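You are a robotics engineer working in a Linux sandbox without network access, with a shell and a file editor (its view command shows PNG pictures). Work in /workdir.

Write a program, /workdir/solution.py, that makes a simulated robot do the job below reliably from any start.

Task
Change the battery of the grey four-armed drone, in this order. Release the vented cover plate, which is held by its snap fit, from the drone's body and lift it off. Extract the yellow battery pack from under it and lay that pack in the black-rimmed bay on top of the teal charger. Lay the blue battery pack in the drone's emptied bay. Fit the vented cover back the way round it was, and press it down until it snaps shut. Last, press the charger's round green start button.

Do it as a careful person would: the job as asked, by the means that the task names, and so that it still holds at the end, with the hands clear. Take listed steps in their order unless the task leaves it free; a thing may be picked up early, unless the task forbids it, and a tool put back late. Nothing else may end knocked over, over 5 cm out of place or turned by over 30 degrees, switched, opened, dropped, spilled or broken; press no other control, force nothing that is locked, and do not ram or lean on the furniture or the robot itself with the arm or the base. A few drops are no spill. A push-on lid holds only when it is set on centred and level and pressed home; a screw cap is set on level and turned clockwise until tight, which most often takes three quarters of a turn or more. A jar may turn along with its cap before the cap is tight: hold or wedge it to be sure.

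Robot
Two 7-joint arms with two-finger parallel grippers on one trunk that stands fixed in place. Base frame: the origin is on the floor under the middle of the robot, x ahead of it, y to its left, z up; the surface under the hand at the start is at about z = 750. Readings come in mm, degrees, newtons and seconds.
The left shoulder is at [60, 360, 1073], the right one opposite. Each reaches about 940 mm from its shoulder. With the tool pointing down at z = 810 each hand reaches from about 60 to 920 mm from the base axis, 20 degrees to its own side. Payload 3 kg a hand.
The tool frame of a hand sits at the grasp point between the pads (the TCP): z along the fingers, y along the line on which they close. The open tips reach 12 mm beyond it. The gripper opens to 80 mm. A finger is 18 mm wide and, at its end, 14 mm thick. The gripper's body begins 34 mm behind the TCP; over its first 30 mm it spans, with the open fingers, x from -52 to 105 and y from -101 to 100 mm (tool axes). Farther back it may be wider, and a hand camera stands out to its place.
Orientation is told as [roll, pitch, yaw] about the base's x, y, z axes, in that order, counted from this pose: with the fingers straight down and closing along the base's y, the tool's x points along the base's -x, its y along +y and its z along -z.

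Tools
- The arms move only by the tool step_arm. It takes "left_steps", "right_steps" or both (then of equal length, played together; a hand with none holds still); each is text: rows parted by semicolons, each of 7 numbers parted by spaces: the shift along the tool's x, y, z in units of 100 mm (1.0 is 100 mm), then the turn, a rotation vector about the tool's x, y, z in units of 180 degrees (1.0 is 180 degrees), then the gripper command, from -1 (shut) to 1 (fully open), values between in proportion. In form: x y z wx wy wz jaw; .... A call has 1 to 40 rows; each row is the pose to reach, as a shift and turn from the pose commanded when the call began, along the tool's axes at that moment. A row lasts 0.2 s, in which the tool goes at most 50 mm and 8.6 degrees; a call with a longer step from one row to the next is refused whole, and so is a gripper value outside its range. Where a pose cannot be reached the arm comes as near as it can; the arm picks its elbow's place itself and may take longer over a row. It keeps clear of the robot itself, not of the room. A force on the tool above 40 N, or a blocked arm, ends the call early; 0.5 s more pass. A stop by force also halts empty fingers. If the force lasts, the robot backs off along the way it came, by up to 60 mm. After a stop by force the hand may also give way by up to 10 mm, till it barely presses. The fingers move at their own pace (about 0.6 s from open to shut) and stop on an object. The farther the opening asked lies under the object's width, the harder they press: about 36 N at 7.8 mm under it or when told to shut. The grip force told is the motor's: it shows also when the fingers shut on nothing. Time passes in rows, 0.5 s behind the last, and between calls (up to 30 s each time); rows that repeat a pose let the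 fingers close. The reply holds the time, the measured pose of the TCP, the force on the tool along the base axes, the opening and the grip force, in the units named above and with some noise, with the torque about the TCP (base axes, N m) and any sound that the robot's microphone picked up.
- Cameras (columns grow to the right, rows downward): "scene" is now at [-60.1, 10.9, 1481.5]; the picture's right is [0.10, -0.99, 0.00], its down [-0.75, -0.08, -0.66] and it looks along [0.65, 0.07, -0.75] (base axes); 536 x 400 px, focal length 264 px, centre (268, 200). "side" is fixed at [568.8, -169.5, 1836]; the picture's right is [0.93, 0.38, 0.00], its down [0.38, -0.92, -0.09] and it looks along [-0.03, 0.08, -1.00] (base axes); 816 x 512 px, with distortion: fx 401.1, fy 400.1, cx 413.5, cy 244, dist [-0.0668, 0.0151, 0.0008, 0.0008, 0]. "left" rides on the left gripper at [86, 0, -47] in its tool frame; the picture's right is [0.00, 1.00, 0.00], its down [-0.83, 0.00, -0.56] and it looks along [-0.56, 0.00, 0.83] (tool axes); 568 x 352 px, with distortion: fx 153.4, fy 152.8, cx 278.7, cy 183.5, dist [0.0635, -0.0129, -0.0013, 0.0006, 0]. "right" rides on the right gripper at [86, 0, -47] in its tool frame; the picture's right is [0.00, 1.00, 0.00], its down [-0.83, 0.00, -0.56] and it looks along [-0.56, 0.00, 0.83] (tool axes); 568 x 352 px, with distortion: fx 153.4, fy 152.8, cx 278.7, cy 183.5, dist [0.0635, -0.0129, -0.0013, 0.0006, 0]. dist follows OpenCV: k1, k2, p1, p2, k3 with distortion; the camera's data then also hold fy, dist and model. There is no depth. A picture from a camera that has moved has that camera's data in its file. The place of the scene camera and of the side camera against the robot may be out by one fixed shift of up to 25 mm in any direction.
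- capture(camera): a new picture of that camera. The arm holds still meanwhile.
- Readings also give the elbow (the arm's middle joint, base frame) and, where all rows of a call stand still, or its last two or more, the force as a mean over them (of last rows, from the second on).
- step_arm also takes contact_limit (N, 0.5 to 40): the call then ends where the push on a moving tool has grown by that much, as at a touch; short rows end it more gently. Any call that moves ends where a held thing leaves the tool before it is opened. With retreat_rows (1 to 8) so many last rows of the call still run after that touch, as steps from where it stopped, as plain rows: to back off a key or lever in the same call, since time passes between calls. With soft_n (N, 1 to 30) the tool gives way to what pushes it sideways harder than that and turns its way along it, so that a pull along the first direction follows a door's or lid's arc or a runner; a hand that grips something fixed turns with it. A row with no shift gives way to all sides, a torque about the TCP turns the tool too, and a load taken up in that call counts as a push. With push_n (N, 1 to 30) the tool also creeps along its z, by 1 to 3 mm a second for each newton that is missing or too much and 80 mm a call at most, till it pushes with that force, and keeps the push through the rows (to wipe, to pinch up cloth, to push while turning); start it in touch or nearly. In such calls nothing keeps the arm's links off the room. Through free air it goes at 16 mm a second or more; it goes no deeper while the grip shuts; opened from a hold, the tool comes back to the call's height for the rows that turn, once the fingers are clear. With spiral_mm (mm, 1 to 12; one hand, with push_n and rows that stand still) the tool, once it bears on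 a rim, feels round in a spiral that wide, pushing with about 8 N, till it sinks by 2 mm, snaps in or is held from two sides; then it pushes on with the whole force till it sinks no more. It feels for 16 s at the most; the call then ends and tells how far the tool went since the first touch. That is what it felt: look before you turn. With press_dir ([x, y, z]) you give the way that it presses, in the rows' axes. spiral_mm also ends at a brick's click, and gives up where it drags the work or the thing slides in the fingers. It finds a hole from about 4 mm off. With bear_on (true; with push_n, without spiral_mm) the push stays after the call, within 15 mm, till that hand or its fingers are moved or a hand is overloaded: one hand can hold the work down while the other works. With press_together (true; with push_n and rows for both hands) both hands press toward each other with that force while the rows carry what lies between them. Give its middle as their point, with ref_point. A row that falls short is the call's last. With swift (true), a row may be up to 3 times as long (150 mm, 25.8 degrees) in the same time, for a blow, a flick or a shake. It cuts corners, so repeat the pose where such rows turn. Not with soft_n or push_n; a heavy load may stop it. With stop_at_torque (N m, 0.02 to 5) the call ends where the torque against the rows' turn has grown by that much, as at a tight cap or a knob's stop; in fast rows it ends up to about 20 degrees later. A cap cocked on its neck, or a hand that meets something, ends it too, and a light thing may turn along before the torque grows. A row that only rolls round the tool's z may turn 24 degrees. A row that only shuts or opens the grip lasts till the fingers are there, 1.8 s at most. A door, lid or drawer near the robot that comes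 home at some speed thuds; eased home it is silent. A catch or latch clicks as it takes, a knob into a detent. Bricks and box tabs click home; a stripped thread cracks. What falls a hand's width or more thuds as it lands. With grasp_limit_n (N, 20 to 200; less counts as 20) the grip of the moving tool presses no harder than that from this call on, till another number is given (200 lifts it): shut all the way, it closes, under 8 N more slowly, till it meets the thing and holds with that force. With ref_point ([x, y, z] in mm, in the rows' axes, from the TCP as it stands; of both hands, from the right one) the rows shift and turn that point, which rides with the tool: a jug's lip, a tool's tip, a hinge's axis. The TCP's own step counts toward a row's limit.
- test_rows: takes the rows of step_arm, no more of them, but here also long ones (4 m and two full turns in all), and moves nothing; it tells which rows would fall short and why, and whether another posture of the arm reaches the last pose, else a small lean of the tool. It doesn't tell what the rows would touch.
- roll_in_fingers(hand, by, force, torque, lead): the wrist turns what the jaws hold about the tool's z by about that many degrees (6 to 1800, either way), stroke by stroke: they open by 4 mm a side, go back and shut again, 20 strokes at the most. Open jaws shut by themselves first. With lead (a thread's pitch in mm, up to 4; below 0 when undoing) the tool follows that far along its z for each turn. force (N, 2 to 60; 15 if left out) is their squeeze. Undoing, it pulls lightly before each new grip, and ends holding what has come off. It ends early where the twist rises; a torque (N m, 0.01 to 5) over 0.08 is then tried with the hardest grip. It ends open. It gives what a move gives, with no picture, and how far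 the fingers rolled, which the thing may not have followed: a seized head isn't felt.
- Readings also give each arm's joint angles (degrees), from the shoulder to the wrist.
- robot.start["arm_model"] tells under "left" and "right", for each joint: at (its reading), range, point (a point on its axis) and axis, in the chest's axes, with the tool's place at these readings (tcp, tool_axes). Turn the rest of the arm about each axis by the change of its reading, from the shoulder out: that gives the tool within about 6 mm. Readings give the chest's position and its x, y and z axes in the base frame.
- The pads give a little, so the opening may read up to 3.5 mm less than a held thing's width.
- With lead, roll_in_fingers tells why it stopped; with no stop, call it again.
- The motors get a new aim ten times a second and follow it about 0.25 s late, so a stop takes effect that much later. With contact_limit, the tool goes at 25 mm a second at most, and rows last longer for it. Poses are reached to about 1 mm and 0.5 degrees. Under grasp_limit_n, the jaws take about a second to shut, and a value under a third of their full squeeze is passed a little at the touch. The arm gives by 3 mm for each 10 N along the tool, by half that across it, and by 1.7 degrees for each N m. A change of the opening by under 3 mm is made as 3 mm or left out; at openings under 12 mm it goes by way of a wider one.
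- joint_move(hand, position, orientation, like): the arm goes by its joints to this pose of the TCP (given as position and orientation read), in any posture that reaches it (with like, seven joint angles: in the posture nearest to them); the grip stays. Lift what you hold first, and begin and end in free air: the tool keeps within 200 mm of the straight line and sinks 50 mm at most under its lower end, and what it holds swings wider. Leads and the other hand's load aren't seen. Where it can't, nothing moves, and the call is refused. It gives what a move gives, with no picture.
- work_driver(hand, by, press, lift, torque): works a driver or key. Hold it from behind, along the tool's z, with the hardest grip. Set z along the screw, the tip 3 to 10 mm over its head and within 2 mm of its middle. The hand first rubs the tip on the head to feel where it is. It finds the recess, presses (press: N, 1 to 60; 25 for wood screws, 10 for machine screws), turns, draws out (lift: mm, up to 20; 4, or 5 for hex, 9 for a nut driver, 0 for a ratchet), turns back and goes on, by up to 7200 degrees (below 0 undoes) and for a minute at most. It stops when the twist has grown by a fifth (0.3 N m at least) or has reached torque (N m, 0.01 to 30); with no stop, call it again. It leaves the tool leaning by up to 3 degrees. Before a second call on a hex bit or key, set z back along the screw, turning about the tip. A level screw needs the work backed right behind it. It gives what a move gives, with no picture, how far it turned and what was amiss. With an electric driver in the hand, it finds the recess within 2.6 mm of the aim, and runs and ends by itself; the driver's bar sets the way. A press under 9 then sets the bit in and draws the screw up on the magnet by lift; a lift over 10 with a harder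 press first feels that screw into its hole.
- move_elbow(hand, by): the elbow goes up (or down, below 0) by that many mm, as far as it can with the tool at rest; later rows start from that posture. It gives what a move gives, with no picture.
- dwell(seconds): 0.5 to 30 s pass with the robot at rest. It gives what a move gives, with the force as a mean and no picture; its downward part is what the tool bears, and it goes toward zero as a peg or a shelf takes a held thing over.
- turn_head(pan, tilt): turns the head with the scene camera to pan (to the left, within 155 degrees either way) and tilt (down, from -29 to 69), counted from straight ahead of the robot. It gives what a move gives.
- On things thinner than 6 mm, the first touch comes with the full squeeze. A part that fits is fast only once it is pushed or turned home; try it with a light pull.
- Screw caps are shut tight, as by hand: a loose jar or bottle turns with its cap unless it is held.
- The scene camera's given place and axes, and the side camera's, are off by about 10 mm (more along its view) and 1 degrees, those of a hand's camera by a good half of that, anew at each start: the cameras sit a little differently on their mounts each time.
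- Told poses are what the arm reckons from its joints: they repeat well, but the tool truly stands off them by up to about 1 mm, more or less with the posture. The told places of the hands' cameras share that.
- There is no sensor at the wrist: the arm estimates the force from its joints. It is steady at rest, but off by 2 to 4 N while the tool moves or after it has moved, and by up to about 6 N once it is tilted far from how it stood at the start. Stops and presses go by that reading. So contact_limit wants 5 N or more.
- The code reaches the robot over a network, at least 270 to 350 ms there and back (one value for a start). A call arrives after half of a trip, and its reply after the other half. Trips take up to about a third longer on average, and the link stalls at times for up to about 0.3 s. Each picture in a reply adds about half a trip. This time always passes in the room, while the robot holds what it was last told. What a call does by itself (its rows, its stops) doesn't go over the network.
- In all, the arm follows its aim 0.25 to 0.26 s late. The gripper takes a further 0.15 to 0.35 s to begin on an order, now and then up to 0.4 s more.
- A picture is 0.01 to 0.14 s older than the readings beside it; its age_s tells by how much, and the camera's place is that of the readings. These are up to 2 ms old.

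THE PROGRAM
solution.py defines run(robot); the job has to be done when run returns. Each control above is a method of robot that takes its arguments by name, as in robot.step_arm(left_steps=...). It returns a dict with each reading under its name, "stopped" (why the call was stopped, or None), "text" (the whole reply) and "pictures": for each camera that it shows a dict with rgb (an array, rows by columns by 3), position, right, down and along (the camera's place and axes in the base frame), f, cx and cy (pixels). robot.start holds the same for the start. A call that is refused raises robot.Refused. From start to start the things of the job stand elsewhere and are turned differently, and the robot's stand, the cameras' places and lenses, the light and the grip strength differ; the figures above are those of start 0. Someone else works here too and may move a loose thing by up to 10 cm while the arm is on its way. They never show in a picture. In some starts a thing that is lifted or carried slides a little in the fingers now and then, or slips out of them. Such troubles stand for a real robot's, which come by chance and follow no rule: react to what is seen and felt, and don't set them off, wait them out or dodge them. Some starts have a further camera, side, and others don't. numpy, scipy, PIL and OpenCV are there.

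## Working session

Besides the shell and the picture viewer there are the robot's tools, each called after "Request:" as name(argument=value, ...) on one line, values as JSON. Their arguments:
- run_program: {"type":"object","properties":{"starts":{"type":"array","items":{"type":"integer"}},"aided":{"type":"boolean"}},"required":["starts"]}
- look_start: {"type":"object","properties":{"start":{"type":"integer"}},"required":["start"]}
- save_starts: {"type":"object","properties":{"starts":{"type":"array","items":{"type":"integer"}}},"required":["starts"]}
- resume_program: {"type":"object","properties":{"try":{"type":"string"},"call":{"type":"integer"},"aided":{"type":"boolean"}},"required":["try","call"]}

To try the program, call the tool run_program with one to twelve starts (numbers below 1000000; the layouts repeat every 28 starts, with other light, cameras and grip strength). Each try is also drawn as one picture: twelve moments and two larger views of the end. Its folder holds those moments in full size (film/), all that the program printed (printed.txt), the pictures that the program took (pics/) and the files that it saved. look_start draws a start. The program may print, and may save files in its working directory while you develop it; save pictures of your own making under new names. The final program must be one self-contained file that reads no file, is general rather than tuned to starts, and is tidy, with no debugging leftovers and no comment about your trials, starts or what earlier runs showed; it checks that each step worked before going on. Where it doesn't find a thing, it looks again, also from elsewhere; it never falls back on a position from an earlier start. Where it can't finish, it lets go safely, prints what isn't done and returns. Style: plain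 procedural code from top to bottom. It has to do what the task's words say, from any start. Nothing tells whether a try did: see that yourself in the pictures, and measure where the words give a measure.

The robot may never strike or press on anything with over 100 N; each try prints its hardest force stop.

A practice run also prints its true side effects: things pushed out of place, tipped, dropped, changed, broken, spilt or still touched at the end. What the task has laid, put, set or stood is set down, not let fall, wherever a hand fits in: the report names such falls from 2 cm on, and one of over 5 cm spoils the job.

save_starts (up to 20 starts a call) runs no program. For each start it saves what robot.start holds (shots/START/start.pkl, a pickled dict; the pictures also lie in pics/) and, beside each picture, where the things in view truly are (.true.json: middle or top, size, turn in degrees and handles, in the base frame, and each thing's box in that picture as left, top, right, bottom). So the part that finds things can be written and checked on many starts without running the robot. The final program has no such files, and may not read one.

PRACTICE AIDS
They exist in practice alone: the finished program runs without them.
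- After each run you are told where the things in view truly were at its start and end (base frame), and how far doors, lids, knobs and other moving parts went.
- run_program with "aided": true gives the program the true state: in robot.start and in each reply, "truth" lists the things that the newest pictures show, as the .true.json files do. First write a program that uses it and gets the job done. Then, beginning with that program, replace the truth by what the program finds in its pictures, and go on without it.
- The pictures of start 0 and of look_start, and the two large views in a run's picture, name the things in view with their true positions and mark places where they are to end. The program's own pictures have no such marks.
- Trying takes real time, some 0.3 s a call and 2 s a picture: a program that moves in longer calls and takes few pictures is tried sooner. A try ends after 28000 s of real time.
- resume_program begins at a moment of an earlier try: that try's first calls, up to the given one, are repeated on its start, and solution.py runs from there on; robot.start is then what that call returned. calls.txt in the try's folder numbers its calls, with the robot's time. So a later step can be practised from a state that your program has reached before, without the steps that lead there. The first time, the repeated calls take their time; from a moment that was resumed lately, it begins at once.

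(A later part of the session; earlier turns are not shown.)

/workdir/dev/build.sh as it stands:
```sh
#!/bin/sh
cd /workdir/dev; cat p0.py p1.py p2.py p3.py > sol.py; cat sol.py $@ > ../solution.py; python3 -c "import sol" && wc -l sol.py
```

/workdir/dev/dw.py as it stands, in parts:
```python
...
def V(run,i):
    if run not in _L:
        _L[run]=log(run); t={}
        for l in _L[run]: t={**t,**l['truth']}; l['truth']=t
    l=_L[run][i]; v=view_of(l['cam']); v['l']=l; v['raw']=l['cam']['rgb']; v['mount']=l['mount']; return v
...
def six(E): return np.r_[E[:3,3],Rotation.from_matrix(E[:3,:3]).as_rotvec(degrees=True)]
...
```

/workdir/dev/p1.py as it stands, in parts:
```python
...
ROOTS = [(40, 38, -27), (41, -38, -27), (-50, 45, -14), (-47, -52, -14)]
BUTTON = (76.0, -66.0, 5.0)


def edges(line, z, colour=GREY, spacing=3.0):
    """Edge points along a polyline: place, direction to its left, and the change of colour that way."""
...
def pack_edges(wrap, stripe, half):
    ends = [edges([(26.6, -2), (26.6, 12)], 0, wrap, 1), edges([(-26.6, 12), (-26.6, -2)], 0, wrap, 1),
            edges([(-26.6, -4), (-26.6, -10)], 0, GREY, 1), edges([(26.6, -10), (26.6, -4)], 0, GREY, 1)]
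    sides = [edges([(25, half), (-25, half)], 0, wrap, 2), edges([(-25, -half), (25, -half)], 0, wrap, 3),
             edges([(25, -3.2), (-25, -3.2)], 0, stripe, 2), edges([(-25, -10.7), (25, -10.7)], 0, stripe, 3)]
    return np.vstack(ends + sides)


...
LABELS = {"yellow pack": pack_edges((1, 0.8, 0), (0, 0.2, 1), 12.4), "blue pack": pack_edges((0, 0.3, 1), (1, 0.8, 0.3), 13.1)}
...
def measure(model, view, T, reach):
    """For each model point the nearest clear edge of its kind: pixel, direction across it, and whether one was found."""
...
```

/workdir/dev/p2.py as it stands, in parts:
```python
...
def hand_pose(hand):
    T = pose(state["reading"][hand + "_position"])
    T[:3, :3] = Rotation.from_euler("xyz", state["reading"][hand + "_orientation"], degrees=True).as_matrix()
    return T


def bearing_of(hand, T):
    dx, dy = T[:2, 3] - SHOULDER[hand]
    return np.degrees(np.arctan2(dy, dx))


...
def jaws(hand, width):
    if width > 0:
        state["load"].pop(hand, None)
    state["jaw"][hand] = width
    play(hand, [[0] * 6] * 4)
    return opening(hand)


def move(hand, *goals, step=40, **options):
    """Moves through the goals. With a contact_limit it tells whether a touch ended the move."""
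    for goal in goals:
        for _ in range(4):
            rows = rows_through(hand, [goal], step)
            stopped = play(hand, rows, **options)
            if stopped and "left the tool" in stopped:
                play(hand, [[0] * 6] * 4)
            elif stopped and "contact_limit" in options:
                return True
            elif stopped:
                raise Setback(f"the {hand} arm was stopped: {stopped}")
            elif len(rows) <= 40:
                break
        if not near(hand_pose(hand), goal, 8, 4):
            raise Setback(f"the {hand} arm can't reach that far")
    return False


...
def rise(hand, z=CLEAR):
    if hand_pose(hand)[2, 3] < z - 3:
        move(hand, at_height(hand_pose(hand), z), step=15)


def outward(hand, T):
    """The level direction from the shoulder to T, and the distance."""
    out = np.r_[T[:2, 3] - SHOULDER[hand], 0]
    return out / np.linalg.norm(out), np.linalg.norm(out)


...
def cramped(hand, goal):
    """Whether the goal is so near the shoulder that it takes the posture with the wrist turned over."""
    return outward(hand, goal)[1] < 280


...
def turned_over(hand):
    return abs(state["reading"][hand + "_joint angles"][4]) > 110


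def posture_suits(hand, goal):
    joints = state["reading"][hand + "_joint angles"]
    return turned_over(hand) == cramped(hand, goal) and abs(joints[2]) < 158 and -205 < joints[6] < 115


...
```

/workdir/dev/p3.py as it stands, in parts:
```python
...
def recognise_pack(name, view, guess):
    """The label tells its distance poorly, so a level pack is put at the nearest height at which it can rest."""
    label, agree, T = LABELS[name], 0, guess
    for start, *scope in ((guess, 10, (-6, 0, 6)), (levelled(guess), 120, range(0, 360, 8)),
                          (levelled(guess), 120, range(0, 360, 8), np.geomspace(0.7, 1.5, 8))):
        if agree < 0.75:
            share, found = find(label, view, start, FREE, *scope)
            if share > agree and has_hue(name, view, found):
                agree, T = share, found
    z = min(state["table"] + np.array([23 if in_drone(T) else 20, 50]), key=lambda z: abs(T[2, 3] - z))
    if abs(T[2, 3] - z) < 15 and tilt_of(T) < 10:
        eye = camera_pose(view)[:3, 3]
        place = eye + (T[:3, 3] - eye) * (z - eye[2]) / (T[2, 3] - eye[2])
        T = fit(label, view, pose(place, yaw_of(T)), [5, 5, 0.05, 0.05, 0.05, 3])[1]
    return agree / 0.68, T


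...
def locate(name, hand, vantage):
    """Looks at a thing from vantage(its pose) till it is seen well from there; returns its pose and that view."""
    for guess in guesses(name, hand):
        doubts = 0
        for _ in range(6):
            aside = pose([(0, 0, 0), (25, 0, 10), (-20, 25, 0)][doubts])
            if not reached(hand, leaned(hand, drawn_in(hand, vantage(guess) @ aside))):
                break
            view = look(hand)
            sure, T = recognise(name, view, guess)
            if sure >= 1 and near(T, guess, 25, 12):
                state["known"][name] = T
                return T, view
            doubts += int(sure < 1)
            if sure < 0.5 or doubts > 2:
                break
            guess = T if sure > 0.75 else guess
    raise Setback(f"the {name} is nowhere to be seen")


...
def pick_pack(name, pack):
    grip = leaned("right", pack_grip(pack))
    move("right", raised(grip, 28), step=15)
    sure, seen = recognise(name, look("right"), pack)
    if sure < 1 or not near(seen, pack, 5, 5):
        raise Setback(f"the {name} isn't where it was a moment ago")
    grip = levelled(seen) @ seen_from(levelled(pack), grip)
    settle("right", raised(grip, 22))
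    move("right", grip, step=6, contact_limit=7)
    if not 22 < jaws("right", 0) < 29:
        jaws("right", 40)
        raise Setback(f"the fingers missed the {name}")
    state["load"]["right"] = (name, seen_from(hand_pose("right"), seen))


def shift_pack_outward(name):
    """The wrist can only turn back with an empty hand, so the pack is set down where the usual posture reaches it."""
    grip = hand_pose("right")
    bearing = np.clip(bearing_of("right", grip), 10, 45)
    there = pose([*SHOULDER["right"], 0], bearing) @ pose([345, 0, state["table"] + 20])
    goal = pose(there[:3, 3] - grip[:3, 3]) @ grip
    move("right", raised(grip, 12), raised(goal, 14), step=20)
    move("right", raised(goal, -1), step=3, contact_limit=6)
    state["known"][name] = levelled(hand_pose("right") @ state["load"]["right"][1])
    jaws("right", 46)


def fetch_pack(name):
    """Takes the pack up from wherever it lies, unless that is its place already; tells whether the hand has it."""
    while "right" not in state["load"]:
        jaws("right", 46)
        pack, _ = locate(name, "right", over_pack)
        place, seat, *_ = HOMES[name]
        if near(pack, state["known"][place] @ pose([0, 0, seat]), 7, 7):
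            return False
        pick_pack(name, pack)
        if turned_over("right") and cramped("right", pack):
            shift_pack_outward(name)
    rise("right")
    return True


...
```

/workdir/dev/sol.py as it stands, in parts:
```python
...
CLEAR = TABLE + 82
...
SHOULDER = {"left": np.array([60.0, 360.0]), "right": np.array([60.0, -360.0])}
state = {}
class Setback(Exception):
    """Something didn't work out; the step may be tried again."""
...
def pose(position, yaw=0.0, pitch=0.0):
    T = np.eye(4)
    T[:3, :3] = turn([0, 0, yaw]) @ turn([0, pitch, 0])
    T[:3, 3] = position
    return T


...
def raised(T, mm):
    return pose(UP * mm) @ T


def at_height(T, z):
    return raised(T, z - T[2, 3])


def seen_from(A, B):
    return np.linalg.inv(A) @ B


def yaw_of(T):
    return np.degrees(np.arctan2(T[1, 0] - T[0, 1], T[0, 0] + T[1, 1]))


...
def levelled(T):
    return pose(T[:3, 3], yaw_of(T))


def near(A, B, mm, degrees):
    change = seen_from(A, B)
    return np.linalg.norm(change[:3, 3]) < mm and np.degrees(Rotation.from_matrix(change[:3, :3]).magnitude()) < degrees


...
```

```bash
cd /workdir/dev; python3 - <<'E'
import re
def sub(f,a,b):
    s=open(f).read(); assert s.count(a)==1,(f,a,s.count(a)); open(f,'w').write(s.replace(a,b))
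sub('p2.py','return outward(hand, goal)[1] < 280','return outward(hand, goal)[1] < 310')
sub('p3.py','''    """The label tells its distance poorly, so a level pack is put at the nearest height at which it can rest."""
    label, agree, T = LABELS[name], 0, guess
    for start, *scope in ((guess, 10, (-6, 0, 6)), (levelled(guess), 120, range(0, 360, 8)),
''','''    """The label tells its distance poorly, so a level pack is put at the nearest height at which it can rest.

    Only the label's stripe tells which end is +; where glare hides it, the view doesn't count as sure."""
    label, agree, T = LABELS[name], 0, guess
    for start, *scope in ((guess, 10, (-6, 0, 6, 174, 180, 186)), (levelled(guess), 120, range(0, 360, 8)),
''')
sub('p3.py','''    z = min(state["table"] + np.array([23''','''    if measure(label[np.isclose(label[:, 1], STRIPE)], view, T, 1)[2].mean() < 0.7:
        agree, T = min(agree, 0.62), T @ pose([0, 0, 0], 180 * (seen_from(guess, T)[0, 0] < 0))
    z = min(state["table"] + np.array([23''')
sub('p1.py','edges([(25, -3.2), (-25, -3.2)], 0, stripe, 2)','edges([(25, STRIPE), (-25, STRIPE)], 0, stripe, 2)')
sub('p1.py','BUTTON = (76.0, -66.0, 5.0)\n','BUTTON = (76.0, -66.0, 5.0)\nSTRIPE = -3.2\n')
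sub('p3.py','[(0, 0, 0), (25, 0, 10), (-20, 25, 0)][doubts]','[(0, 0, 0), (20, -45, 10), (-20, 45, 0)][doubts]')
sub('p3.py','''    if sure < 1 or not near(seen, pack, 5, 5):''','''    if sure < 0.75 or not near(seen, pack, 6, 5):
        state["known"][name] = seen if sure >= 0.75 else pack''')
sub('p3.py','''    bearing = np.clip(bearing_of("right", grip), 10, 45)
    there = pose([*SHOULDER["right"], 0], bearing) @ pose([345, 0, state["table"] + 20])
    goal = pose(there[:3, 3] - grip[:3, 3]) @ grip
    move("right", raised(grip, 12), raised(goal, 14), step=20)
    move("right", raised(goal, -1), step=3, contact_limit=6)
    state["known"][name] = levelled(hand_pose("right") @ state["load"]["right"][1])
    jaws("right", 46)
''','''    bearing = bearing_of("right", grip)
    goal = pose([*SHOULDER["right"], 0], np.clip(bearing, 10, 45)) @ pose([340, 0, state["table"] + 21], yaw_of(grip) - bearing)
    move("right", raised(grip, 18), raised(goal, 20), step=20)
    move("right", raised(goal, -1), step=3, contact_limit=6)
    state["known"][name] = at_height(levelled(hand_pose("right") @ state["load"]["right"][1]), state["table"] + 20)
    jaws("right", 46)
    move("right", raised(goal, 22), at_height(grip, CLEAR), step=20)
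''')
sub('p3.py','''    while "right" not in state["load"]:
        jaws("right", 46)''','''    for _ in range(4):
        if "right" in state["load"]:
            rise("right")
            return True
        jaws("right", 46)''')
sub('p3.py','''        if turned_over("right") and cramped("right", pack):
            shift_pack_outward(name)
    rise("right")
    return True
''','''        if turned_over("right") and outward("right", pack)[1] < 380:
            shift_pack_outward(name)
    raise Setback(f"the arm finds no good posture for the {name}")
''')
E
./build.sh dbg.py; cat > u3.py <<'E'
from dw import *
import time
state.update(table=750,known={'drone':pose([363,169,804],-102)})
for run,i in (('029_start20',19),('029_start20',21),('029_start20',22),('029_start20',23),('029_start20',25),('029_start18',18),('029_start18',19),('029_start18',24),('025_start16',17),('025_start16',19),('026_start13',19),('025_start12',11),('026_start15',13)):
    v=V(run,i); n='yellow' if i<14 else 'blue'; t=[x for m,x in v['l']['truth'].items() if n in m][0]
    T=pose([*t['centre'][:2],t['centre'][2]+10],t['yaw'])
    for g in (T@pose([3,2,0],3),T@pose([3,2,0],183)):
        t0=time.time(); s,F=recognise_pack(n+' pack',v,g); print(run,i,'%.2f'%s,six(seen_from(T,F)).round(1),'%.1fs'%(time.time()-t0))
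E
python3 u3.py
```

```text
1043 sol.py
029_start20 19 0.91 [ 0.8 -0.9 -0.   0.   0.  -0. ] 8.2s
029_start20 19 0.91 [   0.8    1.2    0.     0.    -0.  -179.8] 8.4s
029_start20 21 1.19 [ 1.9  1.1 -0.  -0.   0.   0. ] 0.3s
029_start20 21 1.19 [ 1.9  1.1 -0.  -0.   0.   0. ] 0.3s
029_start20 22 1.36 [ 1.9  0.7 -0.  -0.   0.   0.6] 0.2s
029_start20 22 1.36 [ 1.9  0.7 -0.  -0.   0.   0.6] 0.3s
029_start20 23 0.91 [ 1.8  1.9 -0.  -0.   0.   0.7] 9.4s
029_start20 23 0.91 [   1.8    1.7   -0.    -0.     0.  -179.8] 9.2s
029_start20 25 1.19 [ 1.5  0.6 -0.  -0.   0.   0.3] 0.2s
029_start20 25 1.19 [ 1.5  0.6 -0.  -0.   0.   0.3] 0.2s
029_start18 18 0.91 [ 0.5 -1.2 -0.  -0.   0.   0.3] 0.2s
029_start18 18 0.91 [   0.5    1.3   -0.     0.     0.  -179.6] 0.2s
029_start18 19 1.33 [ 0.8 -1.5 -0.  -0.   0.   0.7] 0.2s
029_start18 19 1.33 [ 0.8 -1.5 -0.  -0.   0.   0.7] 0.3s
029_start18 24 0.91 [ 0.3 -1.2  0.  -0.   0.   0.7] 8.5s
029_start18 24 0.91 [   0.3    1.2    0.    -0.     0.  -179.3] 8.2s
025_start16 17 1.27 [-0.5 -1.7 -0.  -0.  -0.  -0.2] 0.2s
025_start16 17 1.27 [-0.5 -1.7 -0.  -0.  -0.  -0.2] 0.2s
025_start16 19 0.91 [-0.3 -1.9 -0.  -0.  -0.  -0.3] 0.2s
025_start16 19 0.91 [  -0.3   -2.3   -0.     0.     0.  -179.6] 0.3s
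026_start13 19 0.91 [ 2.2 -1.3 -0.  -0.  -0.  -1.2] 8.1s
026_start13 19 0.91 [  2.2   0.6   0.   -0.    0.  180. ] 9.0s
025_start12 11 1.26 [-0.   2.2 -0.   0.  -0.  -0.2] 0.2s
025_start12 11 1.26 [-0.   2.2 -0.   0.  -0.  -0.1] 0.2s
026_start15 13 1.44 [ 1.3  1.3 -0.  -0.  -0.  -0.7] 0.2s
026_start15 13 1.44 [ 1.3  1.3 -0.  -0.  -0.  -0.7] 0.2s
```

```bash
cd /workdir/dev; python3 - <<'E'
def sub(f,a,b):
    s=open(f).read(); assert s.count(a)==1,(f,a,s.count(a)); open(f,'w').write(s.replace(a,b))
sub('p2.py','''    return abs(state["reading"][hand + "_joint angles"][4]) > 110''','''    joints = state["reading"][hand + "_joint angles"]
    return abs(joints[4]) > 110 and joints[5] < -8''')
sub('p3.py','''if turned_over("right") and outward("right", pack)[1] < 380:''','''if turned_over("right"):''')
E
./build.sh dbg.py
```

```text
1044 sol.py
```

Request:
run_program(starts=[17,18,20,22,23,24,25,26,27], aided=true)

```text
start 17: the program ran to its end; ended at 321 s after 216 calls; force stops 0; side effects: none; picture: runs/030_start17/film.png
truly, at the start (base frame, mm): drone frame middle [365.0, 187.0, 780.0], turned -90.0 degrees; yellow battery pack middle [365.0, 169.0, 790.0], turned -90.0 degrees; charger bay top [812.0, -344.0, 780.0], turned -90.0 degrees; blue battery pack middle [293.0, -195.0, 760.0], turned -27.0 degrees; drone battery bay top [365.0, 169.0, 753.0], turned -102.0 degrees; charger start button middle [746.0, -420.0, 782.0], slid to -0.0 (shut 0.0, open 2.0); menu key middle [568.0, 73.0, 755.0], slid to -0.0 (shut 0.0, open 1.0); right alt key middle [567.0, 98.0, 755.0], slid to -0.0 (shut 0.0, open 1.0); right control key middle [569.0, 48.0, 755.0], slid to -0.0 (shut 0.0, open 1.0); slash key middle [586.0,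 85.0, 756.0], slid to -0.0 (shut 0.0, open 1.0); dot key middle [585.0, 104.0, 756.0], slid to -0.0 (shut 0.0, open 1.0); right shift key middle [587.0, 55.0, 756.0], slid to -0.0 (shut 0.0, open 1.0); comma key middle [584.0, 122.0, 756.0], slid to -0.0 (shut 0.0, open 1.0); semicolon key middle [603.0, 95.0, 757.0], slid to -0.0 (shut 0.0, open 1.0); quote key middle [604.0, 77.0, 757.0], slid to -0.0 (shut 0.0, open 1.0); left arrow key middle [570.0, 18.0, 755.0], slid to -0.0 (shut 0.0, open 1.0)
truly, at the end (base frame, mm): drone frame middle [363.0, 185.0, 780.0], turned -89.0 degrees; yellow battery pack middle [812.0, -344.0, 790.0], turned -90.0 degrees; charger bay top [812.0, -344.0, 780.0], turned -90.0 degrees; blue battery pack middle [363.0, 168.0, 763.0], turned -102.0 degrees; charger start button middle [746.0, -420.0, 782.0], slid to -0.0 (shut 0.0, open 2.0); brushless motor middle [498.0, -332.0, 762.0], turned -70.0 degrees; brushless motor middle [512.0, -381.0, 762.0], turned -25.0 degrees; brushless motor middle [549.0, -334.0, 762.0], turned 60.0 degrees; brushless motor middle [531.0, -426.0, 762.0], turned -170.0 degrees; orange propeller middle [505.0, -475.0, 753.0], turned -62.0 degrees; steel parts dish middle [638.0, -400.0, 771.0], turned -90.0 degrees; insulating tape middle [632.0, -225.0, 759.0], turned -90.0 degrees; spare drone shell middle [422.0, 489.0, 765.0], turned -90.0 degrees; printed socket block middle [398.0, 515.0, 767.0], turned -90.0 degrees; orange propeller middle [523.0, -523.0, 753.0], turned 13.0 degrees; nylon belt pouch middle [526.0, 435.0, 766.0], turned -56.0 degrees
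truly, parts that move: charger start button slides from 0 (shut) to 2 (open) mm: -0 at the start, -0 to 1.6 on the way, -0 at the end; menu key slides from 0 (shut) to 1 (open) mm: -0 at the start, -0 to -0 on the way, -0 at the end; right alt key slides from 0 (shut) to 1 (open) mm: -0 at the start, -0 to -0 on the way, -0 at the end; right control key slides from 0 (shut) to 1 (open) mm: -0 at the start, -0 to -0 on the way, -0 at the end; slash key slides from 0 (shut) to 1 (open) mm: -0 at the start, -0 to -0 on the way, -0 at the end; dot key slides from 0 (shut) to 1 (open) mm: -0 at the start, -0 to -0 on the way, -0 at the end; right shift key slides from 0 (shut) to 1 (open) mm: -0 at the start, -0 to -0 on the way, -0 at the end; comma key slides from 0 (shut) to 1 (open) mm: -0 at the start, -0 to -0 on the way, -0 at the end
Trying to lay the blue pack in the drone: the blue pack slipped out of the fingers.
Trying to lay the blue pack in the drone: the blue pack slipped out of the fingers.
The battery is changed and the charger started.

start 18: the program ran to its end; ended at 257 s after 162 calls; force stops 0; side effects: none; picture: runs/030_start18/film.png
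truly, at the start (base frame, mm): drone frame middle [365.0, 187.0, 780.0], turned -90.0 degrees; yellow battery pack middle [365.0, 169.0, 790.0], turned -90.0 degrees; charger bay top [812.0, -344.0, 780.0], turned -90.0 degrees; blue battery pack middle [300.0, -201.0, 760.0], turned -48.0 degrees; drone battery bay top [365.0, 169.0, 753.0], turned -102.0 degrees; charger start button middle [746.0, -420.0, 782.0], slid to -0.0 (shut 0.0, open 2.0); vented cover middle [369.0, 170.0, 796.0], turned -90.0 degrees; alcohol spray trigger middle [754.0, -515.0, 930.0], turned to -0.0 degrees (shut 0.0, open 20.0); space key middle [565.0, 167.0, 755.0], slid to -0.0 (shut 0.0, open 1.0); letter n key middle [583.0, 159.0, 756.0], slid to -0.0 (shut 0.0, open 1.0); letter m key middle [584.0, 140.0, 756.0], slid to -0.0 (shut 0.0, open 1.0); letter b key middle [582.0, 177.0, 756.0], slid to -0.0 (shut 0.0, open 1.0); right alt key middle [567.0, 98.0, 755.0], slid to -0.0 (shut 0.0, open 1.0); comma key middle [584.0, 122.0, 756.0], slid to -0.0 (shut 0.0, open 1.0); letter v key middle [582.0, 196.0, 756.0], slid to -0.0 (shut 0.0, open 1.0); dot key middle [585.0, 104.0, 756.0], slid to -0.0 (shut 0.0, open 1.0)
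truly, at the end (base frame, mm): drone frame middle [365.0, 188.0, 780.0], turned -89.0 degrees; yellow battery pack middle [812.0, -344.0, 790.0], turned -90.0 degrees; charger bay top [812.0, -344.0, 780.0], turned -90.0 degrees; blue battery pack middle [366.0, 171.0, 763.0], turned -103.0 degrees; drone battery bay top [365.0, 170.0, 753.0], turned -102.0 degrees; charger start button middle [746.0, -420.0, 782.0], slid to -0.0 (shut 0.0, open 2.0); brushless motor middle [498.0, -332.0, 762.0], turned -70.0 degrees; brushless motor middle [512.0, -381.0, 762.0], turned -25.0 degrees; brushless motor middle [549.0, -334.0, 762.0], turned 60.0 degrees; brushless motor middle [531.0, -426.0, 762.0], turned -170.0 degrees; orange propeller middle [505.0, -475.0, 753.0], turned -62.0 degrees; steel parts dish middle [638.0, -400.0, 771.0], turned -90.0 degrees; insulating tape middle [632.0, -225.0, 759.0], turned -90.0 degrees; spare drone shell middle [422.0, 489.0, 765.0], turned -90.0 degrees; orange propeller middle [523.0, -523.0, 753.0], turned 13.0 degrees; nylon belt pouch middle [526.0, 435.0, 766.0], turned -56.0 degrees
truly, parts that move: charger start button slides from 0 (shut) to 2 (open) mm: -0 at the start, -0 to 1.7 on the way, -0 at the end; alcohol spray trigger turns from 0 (shut) to 20 (open) degrees: -0 at the start, -0 to -0 on the way, -0 at the end; space key slides from 0 (shut) to 1 (open) mm: -0 at the start, -0 to -0 on the way, -0 at the end; letter n key slides from 0 (shut) to 1 (open) mm: -0 at the start, -0 to -0 on the way, -0 at the end; letter m key slides from 0 (shut) to 1 (open) mm: -0 at the start, -0 to -0 on the way, -0 at the end; letter b key slides from 0 (shut) to 1 (open) mm: -0 at the start, -0 to -0 on the way, -0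 at the end; right alt key slides from 0 (shut) to 1 (open) mm: -0 at the start, -0 to -0 on the way, -0 at the end; comma key slides from 0 (shut) to 1 (open) mm: -0 at the start, -0 to -0 on the way, -0 at the end
The battery is changed and the charger started.

start 20: the program ran to its end; ended at 256 s after 162 calls; force stops 0; side effects: none; picture: runs/030_start20/film.png
truly, at the start (base frame, mm): drone frame middle [365.0, 137.0, 780.0], turned -90.0 degrees; yellow battery pack middle [365.0, 119.0, 790.0], turned -90.0 degrees; charger bay top [812.0, -394.0, 780.0], turned -90.0 degrees; blue battery pack middle [367.0, -95.0, 760.0], turned 122.0 degrees; drone battery bay top [365.0, 119.0, 753.0], turned -102.0 degrees; charger start button middle [746.0, -470.0, 782.0], slid to -0.0 (shut 0.0, open 2.0); vented cover middle [369.0, 120.0, 796.0], turned -90.0 degrees; space key middle [565.0, 117.0, 755.0], slid to -0.0 (shut 0.0, open 1.0); right alt key middle [567.0, 48.0, 755.0], slid to -0.0 (shut 0.0, open 1.0); letter m key middle [584.0, 90.0, 756.0], slid to -0.0 (shut 0.0, open 1.0); comma key middle [584.0, 72.0, 756.0], slid to -0.0 (shut 0.0, open 1.0); letter n key middle [583.0, 109.0, 756.0], slid to -0.0 (shut 0.0, open 1.0); menu key middle [568.0, 23.0, 755.0], slid to -0.0 (shut 0.0, open 1.0); dot key middle [585.0, 54.0, 756.0], slid to -0.0 (shut 0.0, open 1.0); letter b key middle [582.0, 127.0, 756.0], slid to -0.0 (shut 0.0, open 1.0); slash key middle [586.0, 35.0, 756.0], slid to -0.0 (shut 0.0, open 1.0)
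truly, at the end (base frame, mm): drone frame middle [364.0, 136.0, 780.0], turned -89.0 degrees; yellow battery pack middle [812.0, -394.0, 790.0], turned -90.0 degrees; charger bay top [812.0, -394.0, 780.0], turned -90.0 degrees; blue battery pack middle [365.0, 120.0, 763.0], turned -102.0 degrees; drone battery bay top [364.0, 119.0, 753.0], turned -102.0 degrees; charger start button middle [746.0, -470.0, 782.0], slid to -0.0 (shut 0.0, open 2.0); brushless motor middle [498.0, -382.0, 762.0], turned -70.0 degrees; brushless motor middle [512.0, -431.0, 762.0], turned -25.0 degrees; brushless motor middle [549.0, -384.0, 762.0], turned 60.0 degrees; brushless motor middle [531.0, -476.0, 762.0], turned -170.0 degrees; orange propeller middle [505.0, -525.0, 753.0], turned -62.0 degrees; steel parts dish middle [638.0, -450.0, 771.0], turned -90.0 degrees; insulating tape middle [632.0, -275.0, 759.0], turned -90.0 degrees; printed socket block middle [398.0, 465.0, 767.0], turned -90.0 degrees; red printed clip middle [430.0, 435.0, 763.0], turned -90.0 degrees; spare drone shell middle [422.0, 439.0, 765.0], turned -90.0 degrees
truly, parts that move: charger start button slides from 0 (shut) to 2 (open) mm: -0 at the start, -0 to 1.5 on the way, -0 at the end; space key slides from 0 (shut) to 1 (open) mm: -0 at the start, -0 to -0 on the way, -0 at the end; right alt key slides from 0 (shut) to 1 (open) mm: -0 at the start, -0 to -0 on the way, -0 at the end; letter m key slides from 0 (shut) to 1 (open) mm: -0 at the start, -0 to -0 on the way, -0 at the end; comma key slides from 0 (shut) to 1 (open) mm: -0 at the start, -0 to -0 on the way, -0 at the end; letter n key slides from 0 (shut) to 1 (open) mm: -0 at the start, -0 to -0 on the way, -0 at the end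; menu key slides from 0 (shut) to 1 (open) mm: -0 at the start, -0 to -0 on the way, -0 at the end; dot key slides from 0 (shut) to 1 (open) mm: -0 at the start, -0 to -0 on the way, -0 at the end
The battery is changed and the charger started.

start 22: the program ran to its end; ended at 240 s after 153 calls; force stops 0; side effects: none; picture: runs/030_start22/film.png
truly, at the start (base frame, mm): drone frame middle [415.0, 187.0, 780.0], turned -90.0 degrees; yellow battery pack middle [415.0, 169.0, 790.0], turned -90.0 degrees; charger bay top [862.0, -344.0, 780.0], turned -90.0 degrees; blue battery pack middle [394.0, -300.0, 760.0], turned -46.0 degrees; drone battery bay top [415.0, 169.0, 753.0], turned -102.0 degrees; charger start button middle [796.0, -420.0, 782.0], slid to -0.0 (shut 0.0, open 2.0); vented cover middle [419.0, 171.0, 796.0], turned -90.0 degrees; brushless motor middle [599.0, -334.0, 762.0], turned 60.0 degrees; brushless motor middle [562.0, -381.0, 762.0], turned -25.0 degrees; brushless motor middle [581.0, -426.0, 762.0], turned -170.0 degrees; brushless motor middle [548.0, -332.0, 762.0], turned -70.0 degrees; steel parts dish middle [688.0, -400.0, 771.0], turned -90.0 degrees; orange propeller middle [555.0, -475.0, 753.0], turned -62.0 degrees; alcohol spray trigger middle [804.0, -515.0, 930.0], turned to -0.0 degrees (shut 0.0, open 20.0); menu key middle [618.0, 73.0, 755.0], slid to -0.0 (shut 0.0, open 1.0); right alt key middle [617.0, 98.0, 755.0], slid to -0.0 (shut 0.0, open 1.0)
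truly, at the end (base frame, mm): drone frame middle [415.0, 187.0, 780.0], turned -89.0 degrees; yellow battery pack middle [862.0, -344.0, 790.0], turned -90.0 degrees; charger bay top [862.0, -344.0, 780.0], turned -90.0 degrees; blue battery pack middle [415.0, 170.0, 763.0], turned -102.0 degrees; drone battery bay top [415.0, 170.0, 753.0], turned -102.0 degrees; charger start button middle [796.0, -420.0, 782.0], slid to -0.0 (shut 0.0, open 2.0); brushless motor middle [548.0, -332.0, 762.0], turned -70.0 degrees; brushless motor middle [562.0, -381.0, 762.0], turned -25.0 degrees; brushless motor middle [599.0, -334.0, 762.0], turned 60.0 degrees; brushless motor middle [581.0, -426.0, 762.0], turned -170.0 degrees; orange propeller middle [555.0, -475.0, 753.0], turned -62.0 degrees; steel parts dish middle [688.0, -400.0, 771.0], turned -90.0 degrees; insulating tape middle [682.0, -225.0, 759.0], turned -90.0 degrees; printed socket block middle [448.0, 515.0, 767.0], turned -90.0 degrees; spare drone shell middle [471.0, 490.0, 765.0], turned -90.0 degrees; red printed clip middle [480.0, 485.0, 763.0], turned -90.0 degrees
truly, parts that move: charger start button slides from 0 (shut) to 2 (open) mm: -0 at the start, -0 to 1.4 on the way, -0 at the end; alcohol spray trigger turns from 0 (shut) to 20 (open) degrees: -0 at the start, -0 to -0 on the way, -0 at the end; menu key slides from 0 (shut) to 1 (open) mm: -0 at the start, -0 to -0 on the way, -0 at the end; right alt key slides from 0 (shut) to 1 (open) mm: -0 at the start, -0 to -0 on the way, -0 at the end; space key slides from 0 (shut) to 1 (open) mm: -0 at the start, -0 to -0 on the way, -0 at the end; left alt key slides from 0 (shut) to 1 (open) mm: -0 at the start, -0 to -0 on the way,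 -0 at the end; letter n key slides from 0 (shut) to 1 (open) mm: -0 at the start, -0 to -0 on the way, -0 at the end; letter b key slides from 0 (shut) to 1 (open) mm: -0 at the start, -0 to -0 on the way, -0 at the end
The battery is changed and the charger started.

start 23: the program ran to its end; ended at 288 s after 181 calls; force stops 0; side effects: none; picture: runs/030_start23/film.png
truly, at the start (base frame, mm): drone frame middle [415.0, 137.0, 780.0], turned -90.0 degrees; yellow battery pack middle [415.0, 119.0, 790.0], turned -90.0 degrees; charger bay top [862.0, -394.0, 780.0], turned -90.0 degrees; blue battery pack middle [354.0, -370.0, 760.0], turned 125.0 degrees; drone battery bay top [415.0, 119.0, 753.0], turned -102.0 degrees; charger start button middle [796.0, -470.0, 782.0], slid to -0.0 (shut 0.0, open 2.0); vented cover middle [419.0, 121.0, 796.0], turned -90.0 degrees; right alt key middle [617.0, 48.0, 755.0], slid to -0.0 (shut 0.0, open 1.0); menu key middle [618.0, 23.0, 755.0], slid to -0.0 (shut 0.0, open 1.0); right control key middle [619.0, -2.0, 755.0], slid to -0.0 (shut 0.0, open 1.0); slash key middle [636.0, 35.0, 756.0], slid to -0.0 (shut 0.0, open 1.0); dot key middle [635.0, 54.0, 756.0], slid to -0.0 (shut 0.0, open 1.0); comma key middle [634.0, 72.0, 756.0], slid to -0.0 (shut 0.0, open 1.0); right shift key middle [637.0, 5.0, 756.0], slid to -0.0 (shut 0.0, open 1.0); left arrow key middle [620.0, -32.0, 755.0], slid to -0.0 (shut 0.0, open 1.0); letter m key middle [634.0, 91.0, 756.0], slid to -0.0 (shut 0.0, open 1.0)
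truly, at the end (base frame, mm): drone frame middle [414.0, 137.0, 780.0], turned -90.0 degrees; yellow battery pack middle [862.0, -394.0, 790.0], turned -90.0 degrees; charger bay top [862.0, -394.0, 780.0], turned -90.0 degrees; blue battery pack middle [414.0, 120.0, 763.0], turned -102.0 degrees; charger start button middle [796.0, -470.0, 782.0], slid to -0.0 (shut 0.0, open 2.0); brushless motor middle [548.0, -382.0, 762.0], turned -70.0 degrees; brushless motor middle [562.0, -431.0, 762.0], turned -25.0 degrees; brushless motor middle [599.0, -384.0, 762.0], turned 60.0 degrees; brushless motor middle [581.0, -476.0, 762.0], turned -170.0 degrees; orange propeller middle [555.0, -525.0, 753.0], turned -62.0 degrees; steel parts dish middle [688.0, -450.0, 771.0], turned -90.0 degrees; insulating tape middle [682.0, -275.0, 759.0], turned -90.0 degrees; printed socket block middle [448.0, 465.0, 767.0], turned -90.0 degrees; grey printed clip middle [464.0, 453.0, 762.0], turned -90.0 degrees; red printed clip middle [480.0, 435.0, 763.0], turned -90.0 degrees; spare drone shell middle [471.0, 440.0, 765.0], turned -90.0 degrees
truly, parts that move: charger start button slides from 0 (shut) to 2 (open) mm: -0 at the start, -0 to 1.4 on the way, -0 at the end; right alt key slides from 0 (shut) to 1 (open) mm: -0 at the start, -0 to -0 on the way, -0 at the end; menu key slides from 0 (shut) to 1 (open) mm: -0 at the start, -0 to -0 on the way, -0 at the end; right control key slides from 0 (shut) to 1 (open) mm: -0 at the start, -0 to -0 on the way, -0 at the end; slash key slides from 0 (shut) to 1 (open) mm: -0 at the start, -0 to -0 on the way, -0 at the end; dot key slides from 0 (shut) to 1 (open) mm: -0 at the start, -0 to -0 on the way, -0 at the end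; comma key slides from 0 (shut) to 1 (open) mm: -0 at the start, -0 to -0 on the way, -0 at the end; right shift key slides from 0 (shut) to 1 (open) mm: -0 at the start, -0 to -0 on the way, -0 at the end
The battery is changed and the charger started.

start 24: the program ran to its end; ended at 237 s after 159 calls; force stops 0; side effects: none; picture: runs/030_start24/film.png
truly, at the start (base frame, mm): drone frame middle [365.0, 187.0, 780.0], turned -90.0 degrees; yellow battery pack middle [365.0, 169.0, 790.0], turned -90.0 degrees; charger bay top [812.0, -344.0, 780.0], turned -90.0 degrees; blue battery pack middle [408.0, -126.0, 760.0], turned -99.0 degrees; drone battery bay top [365.0, 169.0, 753.0], turned -102.0 degrees; charger start button middle [746.0, -420.0, 782.0], slid to -0.0 (shut 0.0, open 2.0); brushless motor middle [549.0, -334.0, 762.0], turned 60.0 degrees; alcohol spray trigger middle [754.0, -515.0, 930.0], turned to -0.0 degrees (shut 0.0, open 20.0); brushless motor middle [498.0, -332.0, 762.0], turned -70.0 degrees; brushless motor middle [512.0, -381.0, 762.0], turned -25.0 degrees; brushless motor middle [531.0, -426.0, 762.0], turned -170.0 degrees; steel parts dish middle [638.0, -400.0, 771.0], turned -90.0 degrees; insulating tape middle [632.0, -225.0, 759.0], turned -90.0 degrees; vented cover middle [369.0, 170.0, 796.0], turned -90.0 degrees; orange propeller middle [505.0, -475.0, 753.0], turned -62.0 degrees; space key middle [565.0, 167.0, 755.0], slid to -0.0 (shut 0.0, open 1.0)
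truly, at the end (base frame, mm): drone frame middle [364.0, 186.0, 780.0], turned -90.0 degrees; yellow battery pack middle [812.0, -344.0, 790.0], turned -90.0 degrees; charger bay top [812.0, -344.0, 780.0], turned -90.0 degrees; blue battery pack middle [364.0, 170.0, 763.0], turned -102.0 degrees; charger start button middle [746.0, -420.0, 782.0], slid to -0.0 (shut 0.0, open 2.0); brushless motor middle [498.0, -332.0, 762.0], turned -70.0 degrees; brushless motor middle [512.0, -381.0, 762.0], turned -25.0 degrees; brushless motor middle [549.0, -334.0, 762.0], turned 60.0 degrees; brushless motor middle [531.0, -426.0, 762.0], turned -170.0 degrees; orange propeller middle [505.0, -475.0, 753.0], turned -62.0 degrees; steel parts dish middle [638.0, -400.0, 771.0], turned -90.0 degrees; insulating tape middle [632.0, -225.0, 759.0], turned -90.0 degrees; red printed clip middle [430.0, 485.0, 763.0], turned -90.0 degrees; spare drone shell middle [422.0, 489.0, 765.0], turned -90.0 degrees; printed socket block middle [398.0, 515.0, 767.0], turned -90.0 degrees; orange propeller middle [523.0, -523.0, 753.0], turned 13.0 degrees
truly, parts that move: charger start button slides from 0 (shut) to 2 (open) mm: -0 at the start, -0 to 1.4 on the way, -0 at the end; alcohol spray trigger turns from 0 (shut) to 20 (open) degrees: -0 at the start, -0 to -0 on the way, -0 at the end; space key slides from 0 (shut) to 1 (open) mm: -0 at the start, -0 to -0 on the way, -0 at the end; pouch flap turns from 93 (shut) to 0 (open) degrees: -0 at the start, -0 to -0 on the way, -0 at the end; left alt key slides from 0 (shut) to 1 (open) mm: -0 at the start, -0 to -0 on the way, -0 at the end; function key slides from 0 (shut) to 1 (open) mm: -0 at the start, -0 to -0 on the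 way, -0 at the end; letter v key slides from 0 (shut) to 1 (open) mm: -0 at the start, -0 to -0 on the way, -0 at the end; letter b key slides from 0 (shut) to 1 (open) mm: -0 at the start, -0 to -0 on the way, -0 at the end
The battery is changed and the charger started.

start 25: the program ran to its end; ended at 237 s after 152 calls; force stops 0; side effects: none; picture: runs/030_start25/film.png
truly, at the start (base frame, mm): drone frame middle [365.0, 187.0, 780.0], turned -90.0 degrees; yellow battery pack middle [365.0, 169.0, 790.0], turned -90.0 degrees; charger bay top [812.0, -344.0, 780.0], turned -90.0 degrees; blue battery pack middle [446.0, -208.0, 760.0], turned -126.0 degrees; charger start button middle [746.0, -420.0, 782.0], slid to -0.0 (shut 0.0, open 2.0); computer power button middle [785.0, 21.0, 897.0], slid to -0.0 (shut 0.0, open 2.0); desktop computer middle [823.0, 88.0, 1091.0], turned -88.0 degrees; dot key middle [585.0, 104.0, 756.0], slid to -0.0 (shut 0.0, open 1.0); comma key middle [584.0, 122.0, 756.0], slid to -0.0 (shut 0.0, open 1.0); letter l key middle [603.0, 114.0, 757.0], slid to -0.0 (shut 0.0, open 1.0); semicolon key middle [603.0, 95.0, 757.0], slid to -0.0 (shut 0.0, open 1.0); letter k key middle [602.0, 132.0, 757.0], slid to -0.0 (shut 0.0, open 1.0); right alt key middle [567.0, 98.0, 755.0], slid to -0.0 (shut 0.0, open 1.0); slash key middle [586.0, 85.0, 756.0], slid to -0.0 (shut 0.0, open 1.0); letter m key middle [584.0, 141.0, 756.0], slid to -0.0 (shut 0.0, open 1.0); letter o key middle [620.0, 119.0, 758.0], slid to -0.0 (shut 0.0, open 1.0)
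truly, at the end (base frame, mm): drone frame middle [362.0, 187.0, 780.0], turned -89.0 degrees; yellow battery pack middle [812.0, -344.0, 790.0], turned -90.0 degrees; charger bay top [812.0, -344.0, 780.0], turned -90.0 degrees; blue battery pack middle [363.0, 169.0, 763.0], turned -101.0 degrees; drone battery bay top [363.0, 170.0, 753.0], turned -102.0 degrees; charger start button middle [746.0, -420.0, 782.0], slid to -0.0 (shut 0.0, open 2.0); brushless motor middle [498.0, -332.0, 762.0], turned -70.0 degrees; brushless motor middle [512.0, -381.0, 762.0], turned -25.0 degrees; brushless motor middle [549.0, -334.0, 762.0], turned 60.0 degrees; brushless motor middle [531.0, -426.0, 762.0], turned -170.0 degrees; orange propeller middle [505.0, -475.0, 753.0], turned -62.0 degrees; steel parts dish middle [638.0, -400.0, 771.0], turned -90.0 degrees; insulating tape middle [632.0, -225.0, 759.0], turned -90.0 degrees; red printed clip middle [430.0, 485.0, 763.0], turned -90.0 degrees; spare drone shell middle [421.0, 490.0, 765.0], turned -90.0 degrees; grey printed clip middle [414.0, 503.0, 762.0], turned -90.0 degrees
truly, parts that move: charger start button slides from 0 (shut) to 2 (open) mm: -0 at the start, -0 to 1.8 on the way, -0 at the end; computer power button slides from 0 (shut) to 2 (open) mm: -0 at the start, -0 to -0 on the way, -0 at the end; dot key slides from 0 (shut) to 1 (open) mm: -0 at the start, -0 to -0 on the way, -0 at the end; comma key slides from 0 (shut) to 1 (open) mm: -0 at the start, -0 to -0 on the way, -0 at the end; letter l key slides from 0 (shut) to 1 (open) mm: -0 at the start, -0 to -0 on the way, -0 at the end; semicolon key slides from 0 (shut) to 1 (open) mm: -0 at the start, -0 to -0 on the way, -0 at the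 end; letter k key slides from 0 (shut) to 1 (open) mm: -0 at the start, -0 to -0 on the way, -0 at the end; right alt key slides from 0 (shut) to 1 (open) mm: -0 at the start, -0 to -0 on the way, -0 at the end
The battery is changed and the charger started.

start 26: the program ran to its end; ended at 248 s after 165 calls; force stops 0; side effects: none; picture: runs/030_start26/film.png
truly, at the start (base frame, mm): drone frame middle [415.0, 187.0, 780.0], turned -90.0 degrees; yellow battery pack middle [415.0, 169.0, 790.0], turned -90.0 degrees; charger bay top [862.0, -344.0, 780.0], turned -90.0 degrees; blue battery pack middle [381.0, -210.0, 760.0], turned 68.0 degrees; drone battery bay top [415.0, 169.0, 753.0], turned -102.0 degrees; charger start button middle [796.0, -420.0, 782.0], slid to -0.0 (shut 0.0, open 2.0); lid middle [779.0, 343.0, 848.0], turned -115.0 degrees; desktop computer middle [873.0, 87.0, 1091.0], turned -88.0 degrees; letter c key middle [631.0, 214.0, 756.0], slid to -0.0 (shut 0.0, open 1.0); letter f key middle [649.0, 206.0, 757.0], slid to -0.0 (shut 0.0, open 1.0); letter d key middle [648.0, 224.0, 757.0], slid to -0.0 (shut 0.0, open 1.0); letter v key middle [632.0, 196.0, 756.0], slid to -0.0 (shut 0.0, open 1.0); letter x key middle [630.0, 233.0, 756.0], slid to -0.0 (shut 0.0, open 1.0); letter g key middle [650.0, 187.0, 757.0], slid to -0.0 (shut 0.0, open 1.0); letter r key middle [667.0, 211.0, 758.0], slid to -0.0 (shut 0.0, open 1.0); letter s key middle [648.0, 242.0, 757.0], slid to -0.0 (shut 0.0, open 1.0)
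truly, at the end (base frame, mm): drone frame middle [414.0, 186.0, 780.0], turned -89.0 degrees; yellow battery pack middle [862.0, -345.0, 790.0], turned -90.0 degrees; charger bay top [862.0, -344.0, 780.0], turned -90.0 degrees; blue battery pack middle [415.0, 170.0, 763.0], turned -102.0 degrees; charger start button middle [796.0, -420.0, 782.0], slid to -0.0 (shut 0.0, open 2.0); brushless motor middle [548.0, -332.0, 762.0], turned -70.0 degrees; brushless motor middle [562.0, -381.0, 762.0], turned -25.0 degrees; brushless motor middle [599.0, -334.0, 762.0], turned 60.0 degrees; brushless motor middle [581.0, -426.0, 762.0], turned -170.0 degrees; orange propeller middle [555.0, -475.0, 753.0], turned -62.0 degrees; steel parts dish middle [688.0, -400.0, 771.0], turned -90.0 degrees; insulating tape middle [682.0, -225.0, 759.0], turned -90.0 degrees; printed socket block middle [448.0, 515.0, 767.0], turned -90.0 degrees; spare drone shell middle [472.0, 489.0, 765.0], turned -90.0 degrees; red printed clip middle [480.0, 485.0, 763.0], turned -90.0 degrees; grey printed clip middle [464.0, 503.0, 762.0], turned -90.0 degrees
truly, parts that move: charger start button slides from 0 (shut) to 2 (open) mm: -0 at the start, -0 to 1.3 on the way, -0 at the end; letter c key slides from 0 (shut) to 1 (open) mm: -0 at the start, -0 to -0 on the way, -0 at the end; letter f key slides from 0 (shut) to 1 (open) mm: -0 at the start, -0 to -0 on the way, -0 at the end; letter d key slides from 0 (shut) to 1 (open) mm: -0 at the start, -0 to -0 on the way, -0 at the end; letter v key slides from 0 (shut) to 1 (open) mm: -0 at the start, -0 to -0 on the way, -0 at the end; letter x key slides from 0 (shut) to 1 (open) mm: -0 at the start, -0 to -0 on the way, -0 at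 the end; letter g key slides from 0 (shut) to 1 (open) mm: -0 at the start, -0 to -0 on the way, -0 at the end; letter r key slides from 0 (shut) to 1 (open) mm: -0 at the start, -0 to -0 on the way, -0 at the end
The battery is changed and the charger started.

start 27: the program ran to its end; ended at 237 s after 158 calls; force stops 0; side effects: none; picture: runs/030_start27/film.png
truly, at the start (base frame, mm): drone frame middle [365.0, 187.0, 780.0], turned -90.0 degrees; yellow battery pack middle [365.0, 169.0, 790.0], turned -90.0 degrees; charger bay top [812.0, -344.0, 780.0], turned -90.0 degrees; blue battery pack middle [450.0, -182.0, 760.0], turned 70.0 degrees; drone battery bay top [365.0, 169.0, 753.0], turned -102.0 degrees; charger start button middle [746.0, -420.0, 782.0], slid to -0.0 (shut 0.0, open 2.0); desktop computer middle [823.0, 87.0, 1091.0], turned -88.0 degrees; computer power button middle [785.0, 21.0, 897.0], slid to -0.0 (shut 0.0, open 2.0); letter u key middle [619.0, 156.0, 758.0], slid to -0.0 (shut 0.0, open 1.0); letter j key middle [601.0, 150.0, 757.0], slid to -0.0 (shut 0.0, open 1.0); letter h key middle [601.0, 169.0, 757.0], slid to -0.0 (shut 0.0, open 1.0); letter y key middle [618.0, 174.0, 758.0], slid to -0.0 (shut 0.0, open 1.0); letter i key middle [620.0, 137.0, 758.0], slid to -0.0 (shut 0.0, open 1.0); seven key middle [637.0, 165.0, 759.0], slid to -0.0 (shut 0.0, open 1.0); eight key middle [637.0, 147.0, 759.0], slid to -0.0 (shut 0.0, open 1.0); letter k key middle [602.0, 132.0, 757.0], slid to -0.0 (shut 0.0, open 1.0)
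truly, at the end (base frame, mm): drone frame middle [365.0, 185.0, 780.0], turned -89.0 degrees; yellow battery pack middle [813.0, -344.0, 790.0], turned -90.0 degrees; charger bay top [812.0, -344.0, 780.0], turned -90.0 degrees; blue battery pack middle [364.0, 168.0, 763.0], turned -101.0 degrees; drone battery bay top [365.0, 168.0, 753.0], turned -102.0 degrees; charger start button middle [746.0, -420.0, 782.0], slid to -0.0 (shut 0.0, open 2.0); brushless motor middle [498.0, -332.0, 762.0], turned -70.0 degrees; brushless motor middle [512.0, -381.0, 762.0], turned -25.0 degrees; brushless motor middle [549.0, -334.0, 762.0], turned 60.0 degrees; brushless motor middle [531.0, -426.0, 762.0], turned -170.0 degrees; orange propeller middle [505.0, -475.0, 753.0], turned -62.0 degrees; steel parts dish middle [638.0, -400.0, 771.0], turned -90.0 degrees; insulating tape middle [632.0, -225.0, 759.0], turned -90.0 degrees; red printed clip middle [430.0, 485.0, 763.0], turned -90.0 degrees; spare drone shell middle [422.0, 489.0, 765.0], turned -90.0 degrees; grey printed clip middle [414.0, 503.0, 762.0], turned -90.0 degrees
truly, parts that move: charger start button slides from 0 (shut) to 2 (open) mm: -0 at the start, -0 to 1.7 on the way, -0 at the end; computer power button slides from 0 (shut) to 2 (open) mm: -0 at the start, -0 to -0 on the way, -0 at the end; letter u key slides from 0 (shut) to 1 (open) mm: -0 at the start, -0 to -0 on the way, -0 at the end; letter j key slides from 0 (shut) to 1 (open) mm: -0 at the start, -0 to -0 on the way, -0 at the end; letter h key slides from 0 (shut) to 1 (open) mm: -0 at the start, -0 to -0 on the way, -0 at the end; letter y key slides from 0 (shut) to 1 (open) mm: -0 at the start, -0 to -0 on the way, -0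 at the end; letter i key slides from 0 (shut) to 1 (open) mm: -0 at the start, -0 to -0 on the way, -0 at the end; seven key slides from 0 (shut) to 1 (open) mm: -0 at the start, -0 to -0 on the way, -0 at the end
The battery is changed and the charger started.
```

```bash
cd /workdir/dev; cat > chk.py <<'E'
import sys,glob,re,os
for d in sorted(glob.glob('/workdir/runs/%s_*'%sys.argv[1]),key=lambda d:int(d.split('start')[-1])):
    L=open(d+'/notes.txt').read().split('\n')
    v=[m for l in L for m in re.findall(r'vented ?(\[.*?\] \S+ t\S+)',l)]
    snd=[s for l in L if re.match(r'\d+ \d+s',l) for s in re.findall(r"pop|snap|click|thud|crack",l)]
    F=max(max(map(abs,eval(m))) for l in L for m in re.findall(r' F(\[.*?\])',l))
    print(os.path.basename(d),'cover',v[-1],snd,'Fmax',F,'setbacks',sum(l.startswith('!!') for l in L),'short',sum('SHORT' in l for l in L),'refused',sum('REFUSED' in l for l in L),'joint',sum(' joint ' in l and 'test' not in l for l in L))
E
python3 chk.py 030
```

```text
030_start17 cover [368, 169, 797] -89 t0 ['pop', 'snap', 'click'] Fmax 5.4 setbacks 2 short 0 refused 0 joint 3
030_start18 cover [370, 171, 797] -89 t0 ['pop', 'snap', 'click'] Fmax 3.1 setbacks 0 short 0 refused 0 joint 3
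030_start20 cover [369, 119, 797] -90 t0 ['pop', 'snap', 'click'] Fmax 3.8 setbacks 0 short 0 refused 0 joint 2
030_start22 cover [420, 171, 797] -89 t0 ['pop', 'snap', 'click'] Fmax 5.6 setbacks 0 short 0 refused 0 joint 1
030_start23 cover [418, 120, 797] -90 t0 ['pop', 'snap', 'click'] Fmax 4.0 setbacks 0 short 0 refused 0 joint 3
030_start24 cover [369, 170, 797] -90 t0 ['pop', 'snap', 'click'] Fmax 6.1 setbacks 0 short 0 refused 0 joint 1
030_start25 cover [367, 171, 797] -89 t0 ['pop', 'snap', 'click'] Fmax 3.8 setbacks 0 short 0 refused 0 joint 1
030_start26 cover [420, 169, 797] -89 t0 ['pop', 'snap', 'click'] Fmax 7.3 setbacks 0 short 0 refused 0 joint 1
030_start27 cover [369, 169, 797] -89 t0 ['pop', 'snap', 'click'] Fmax 5.2 setbacks 0 short 0 refused 0 joint 1
```

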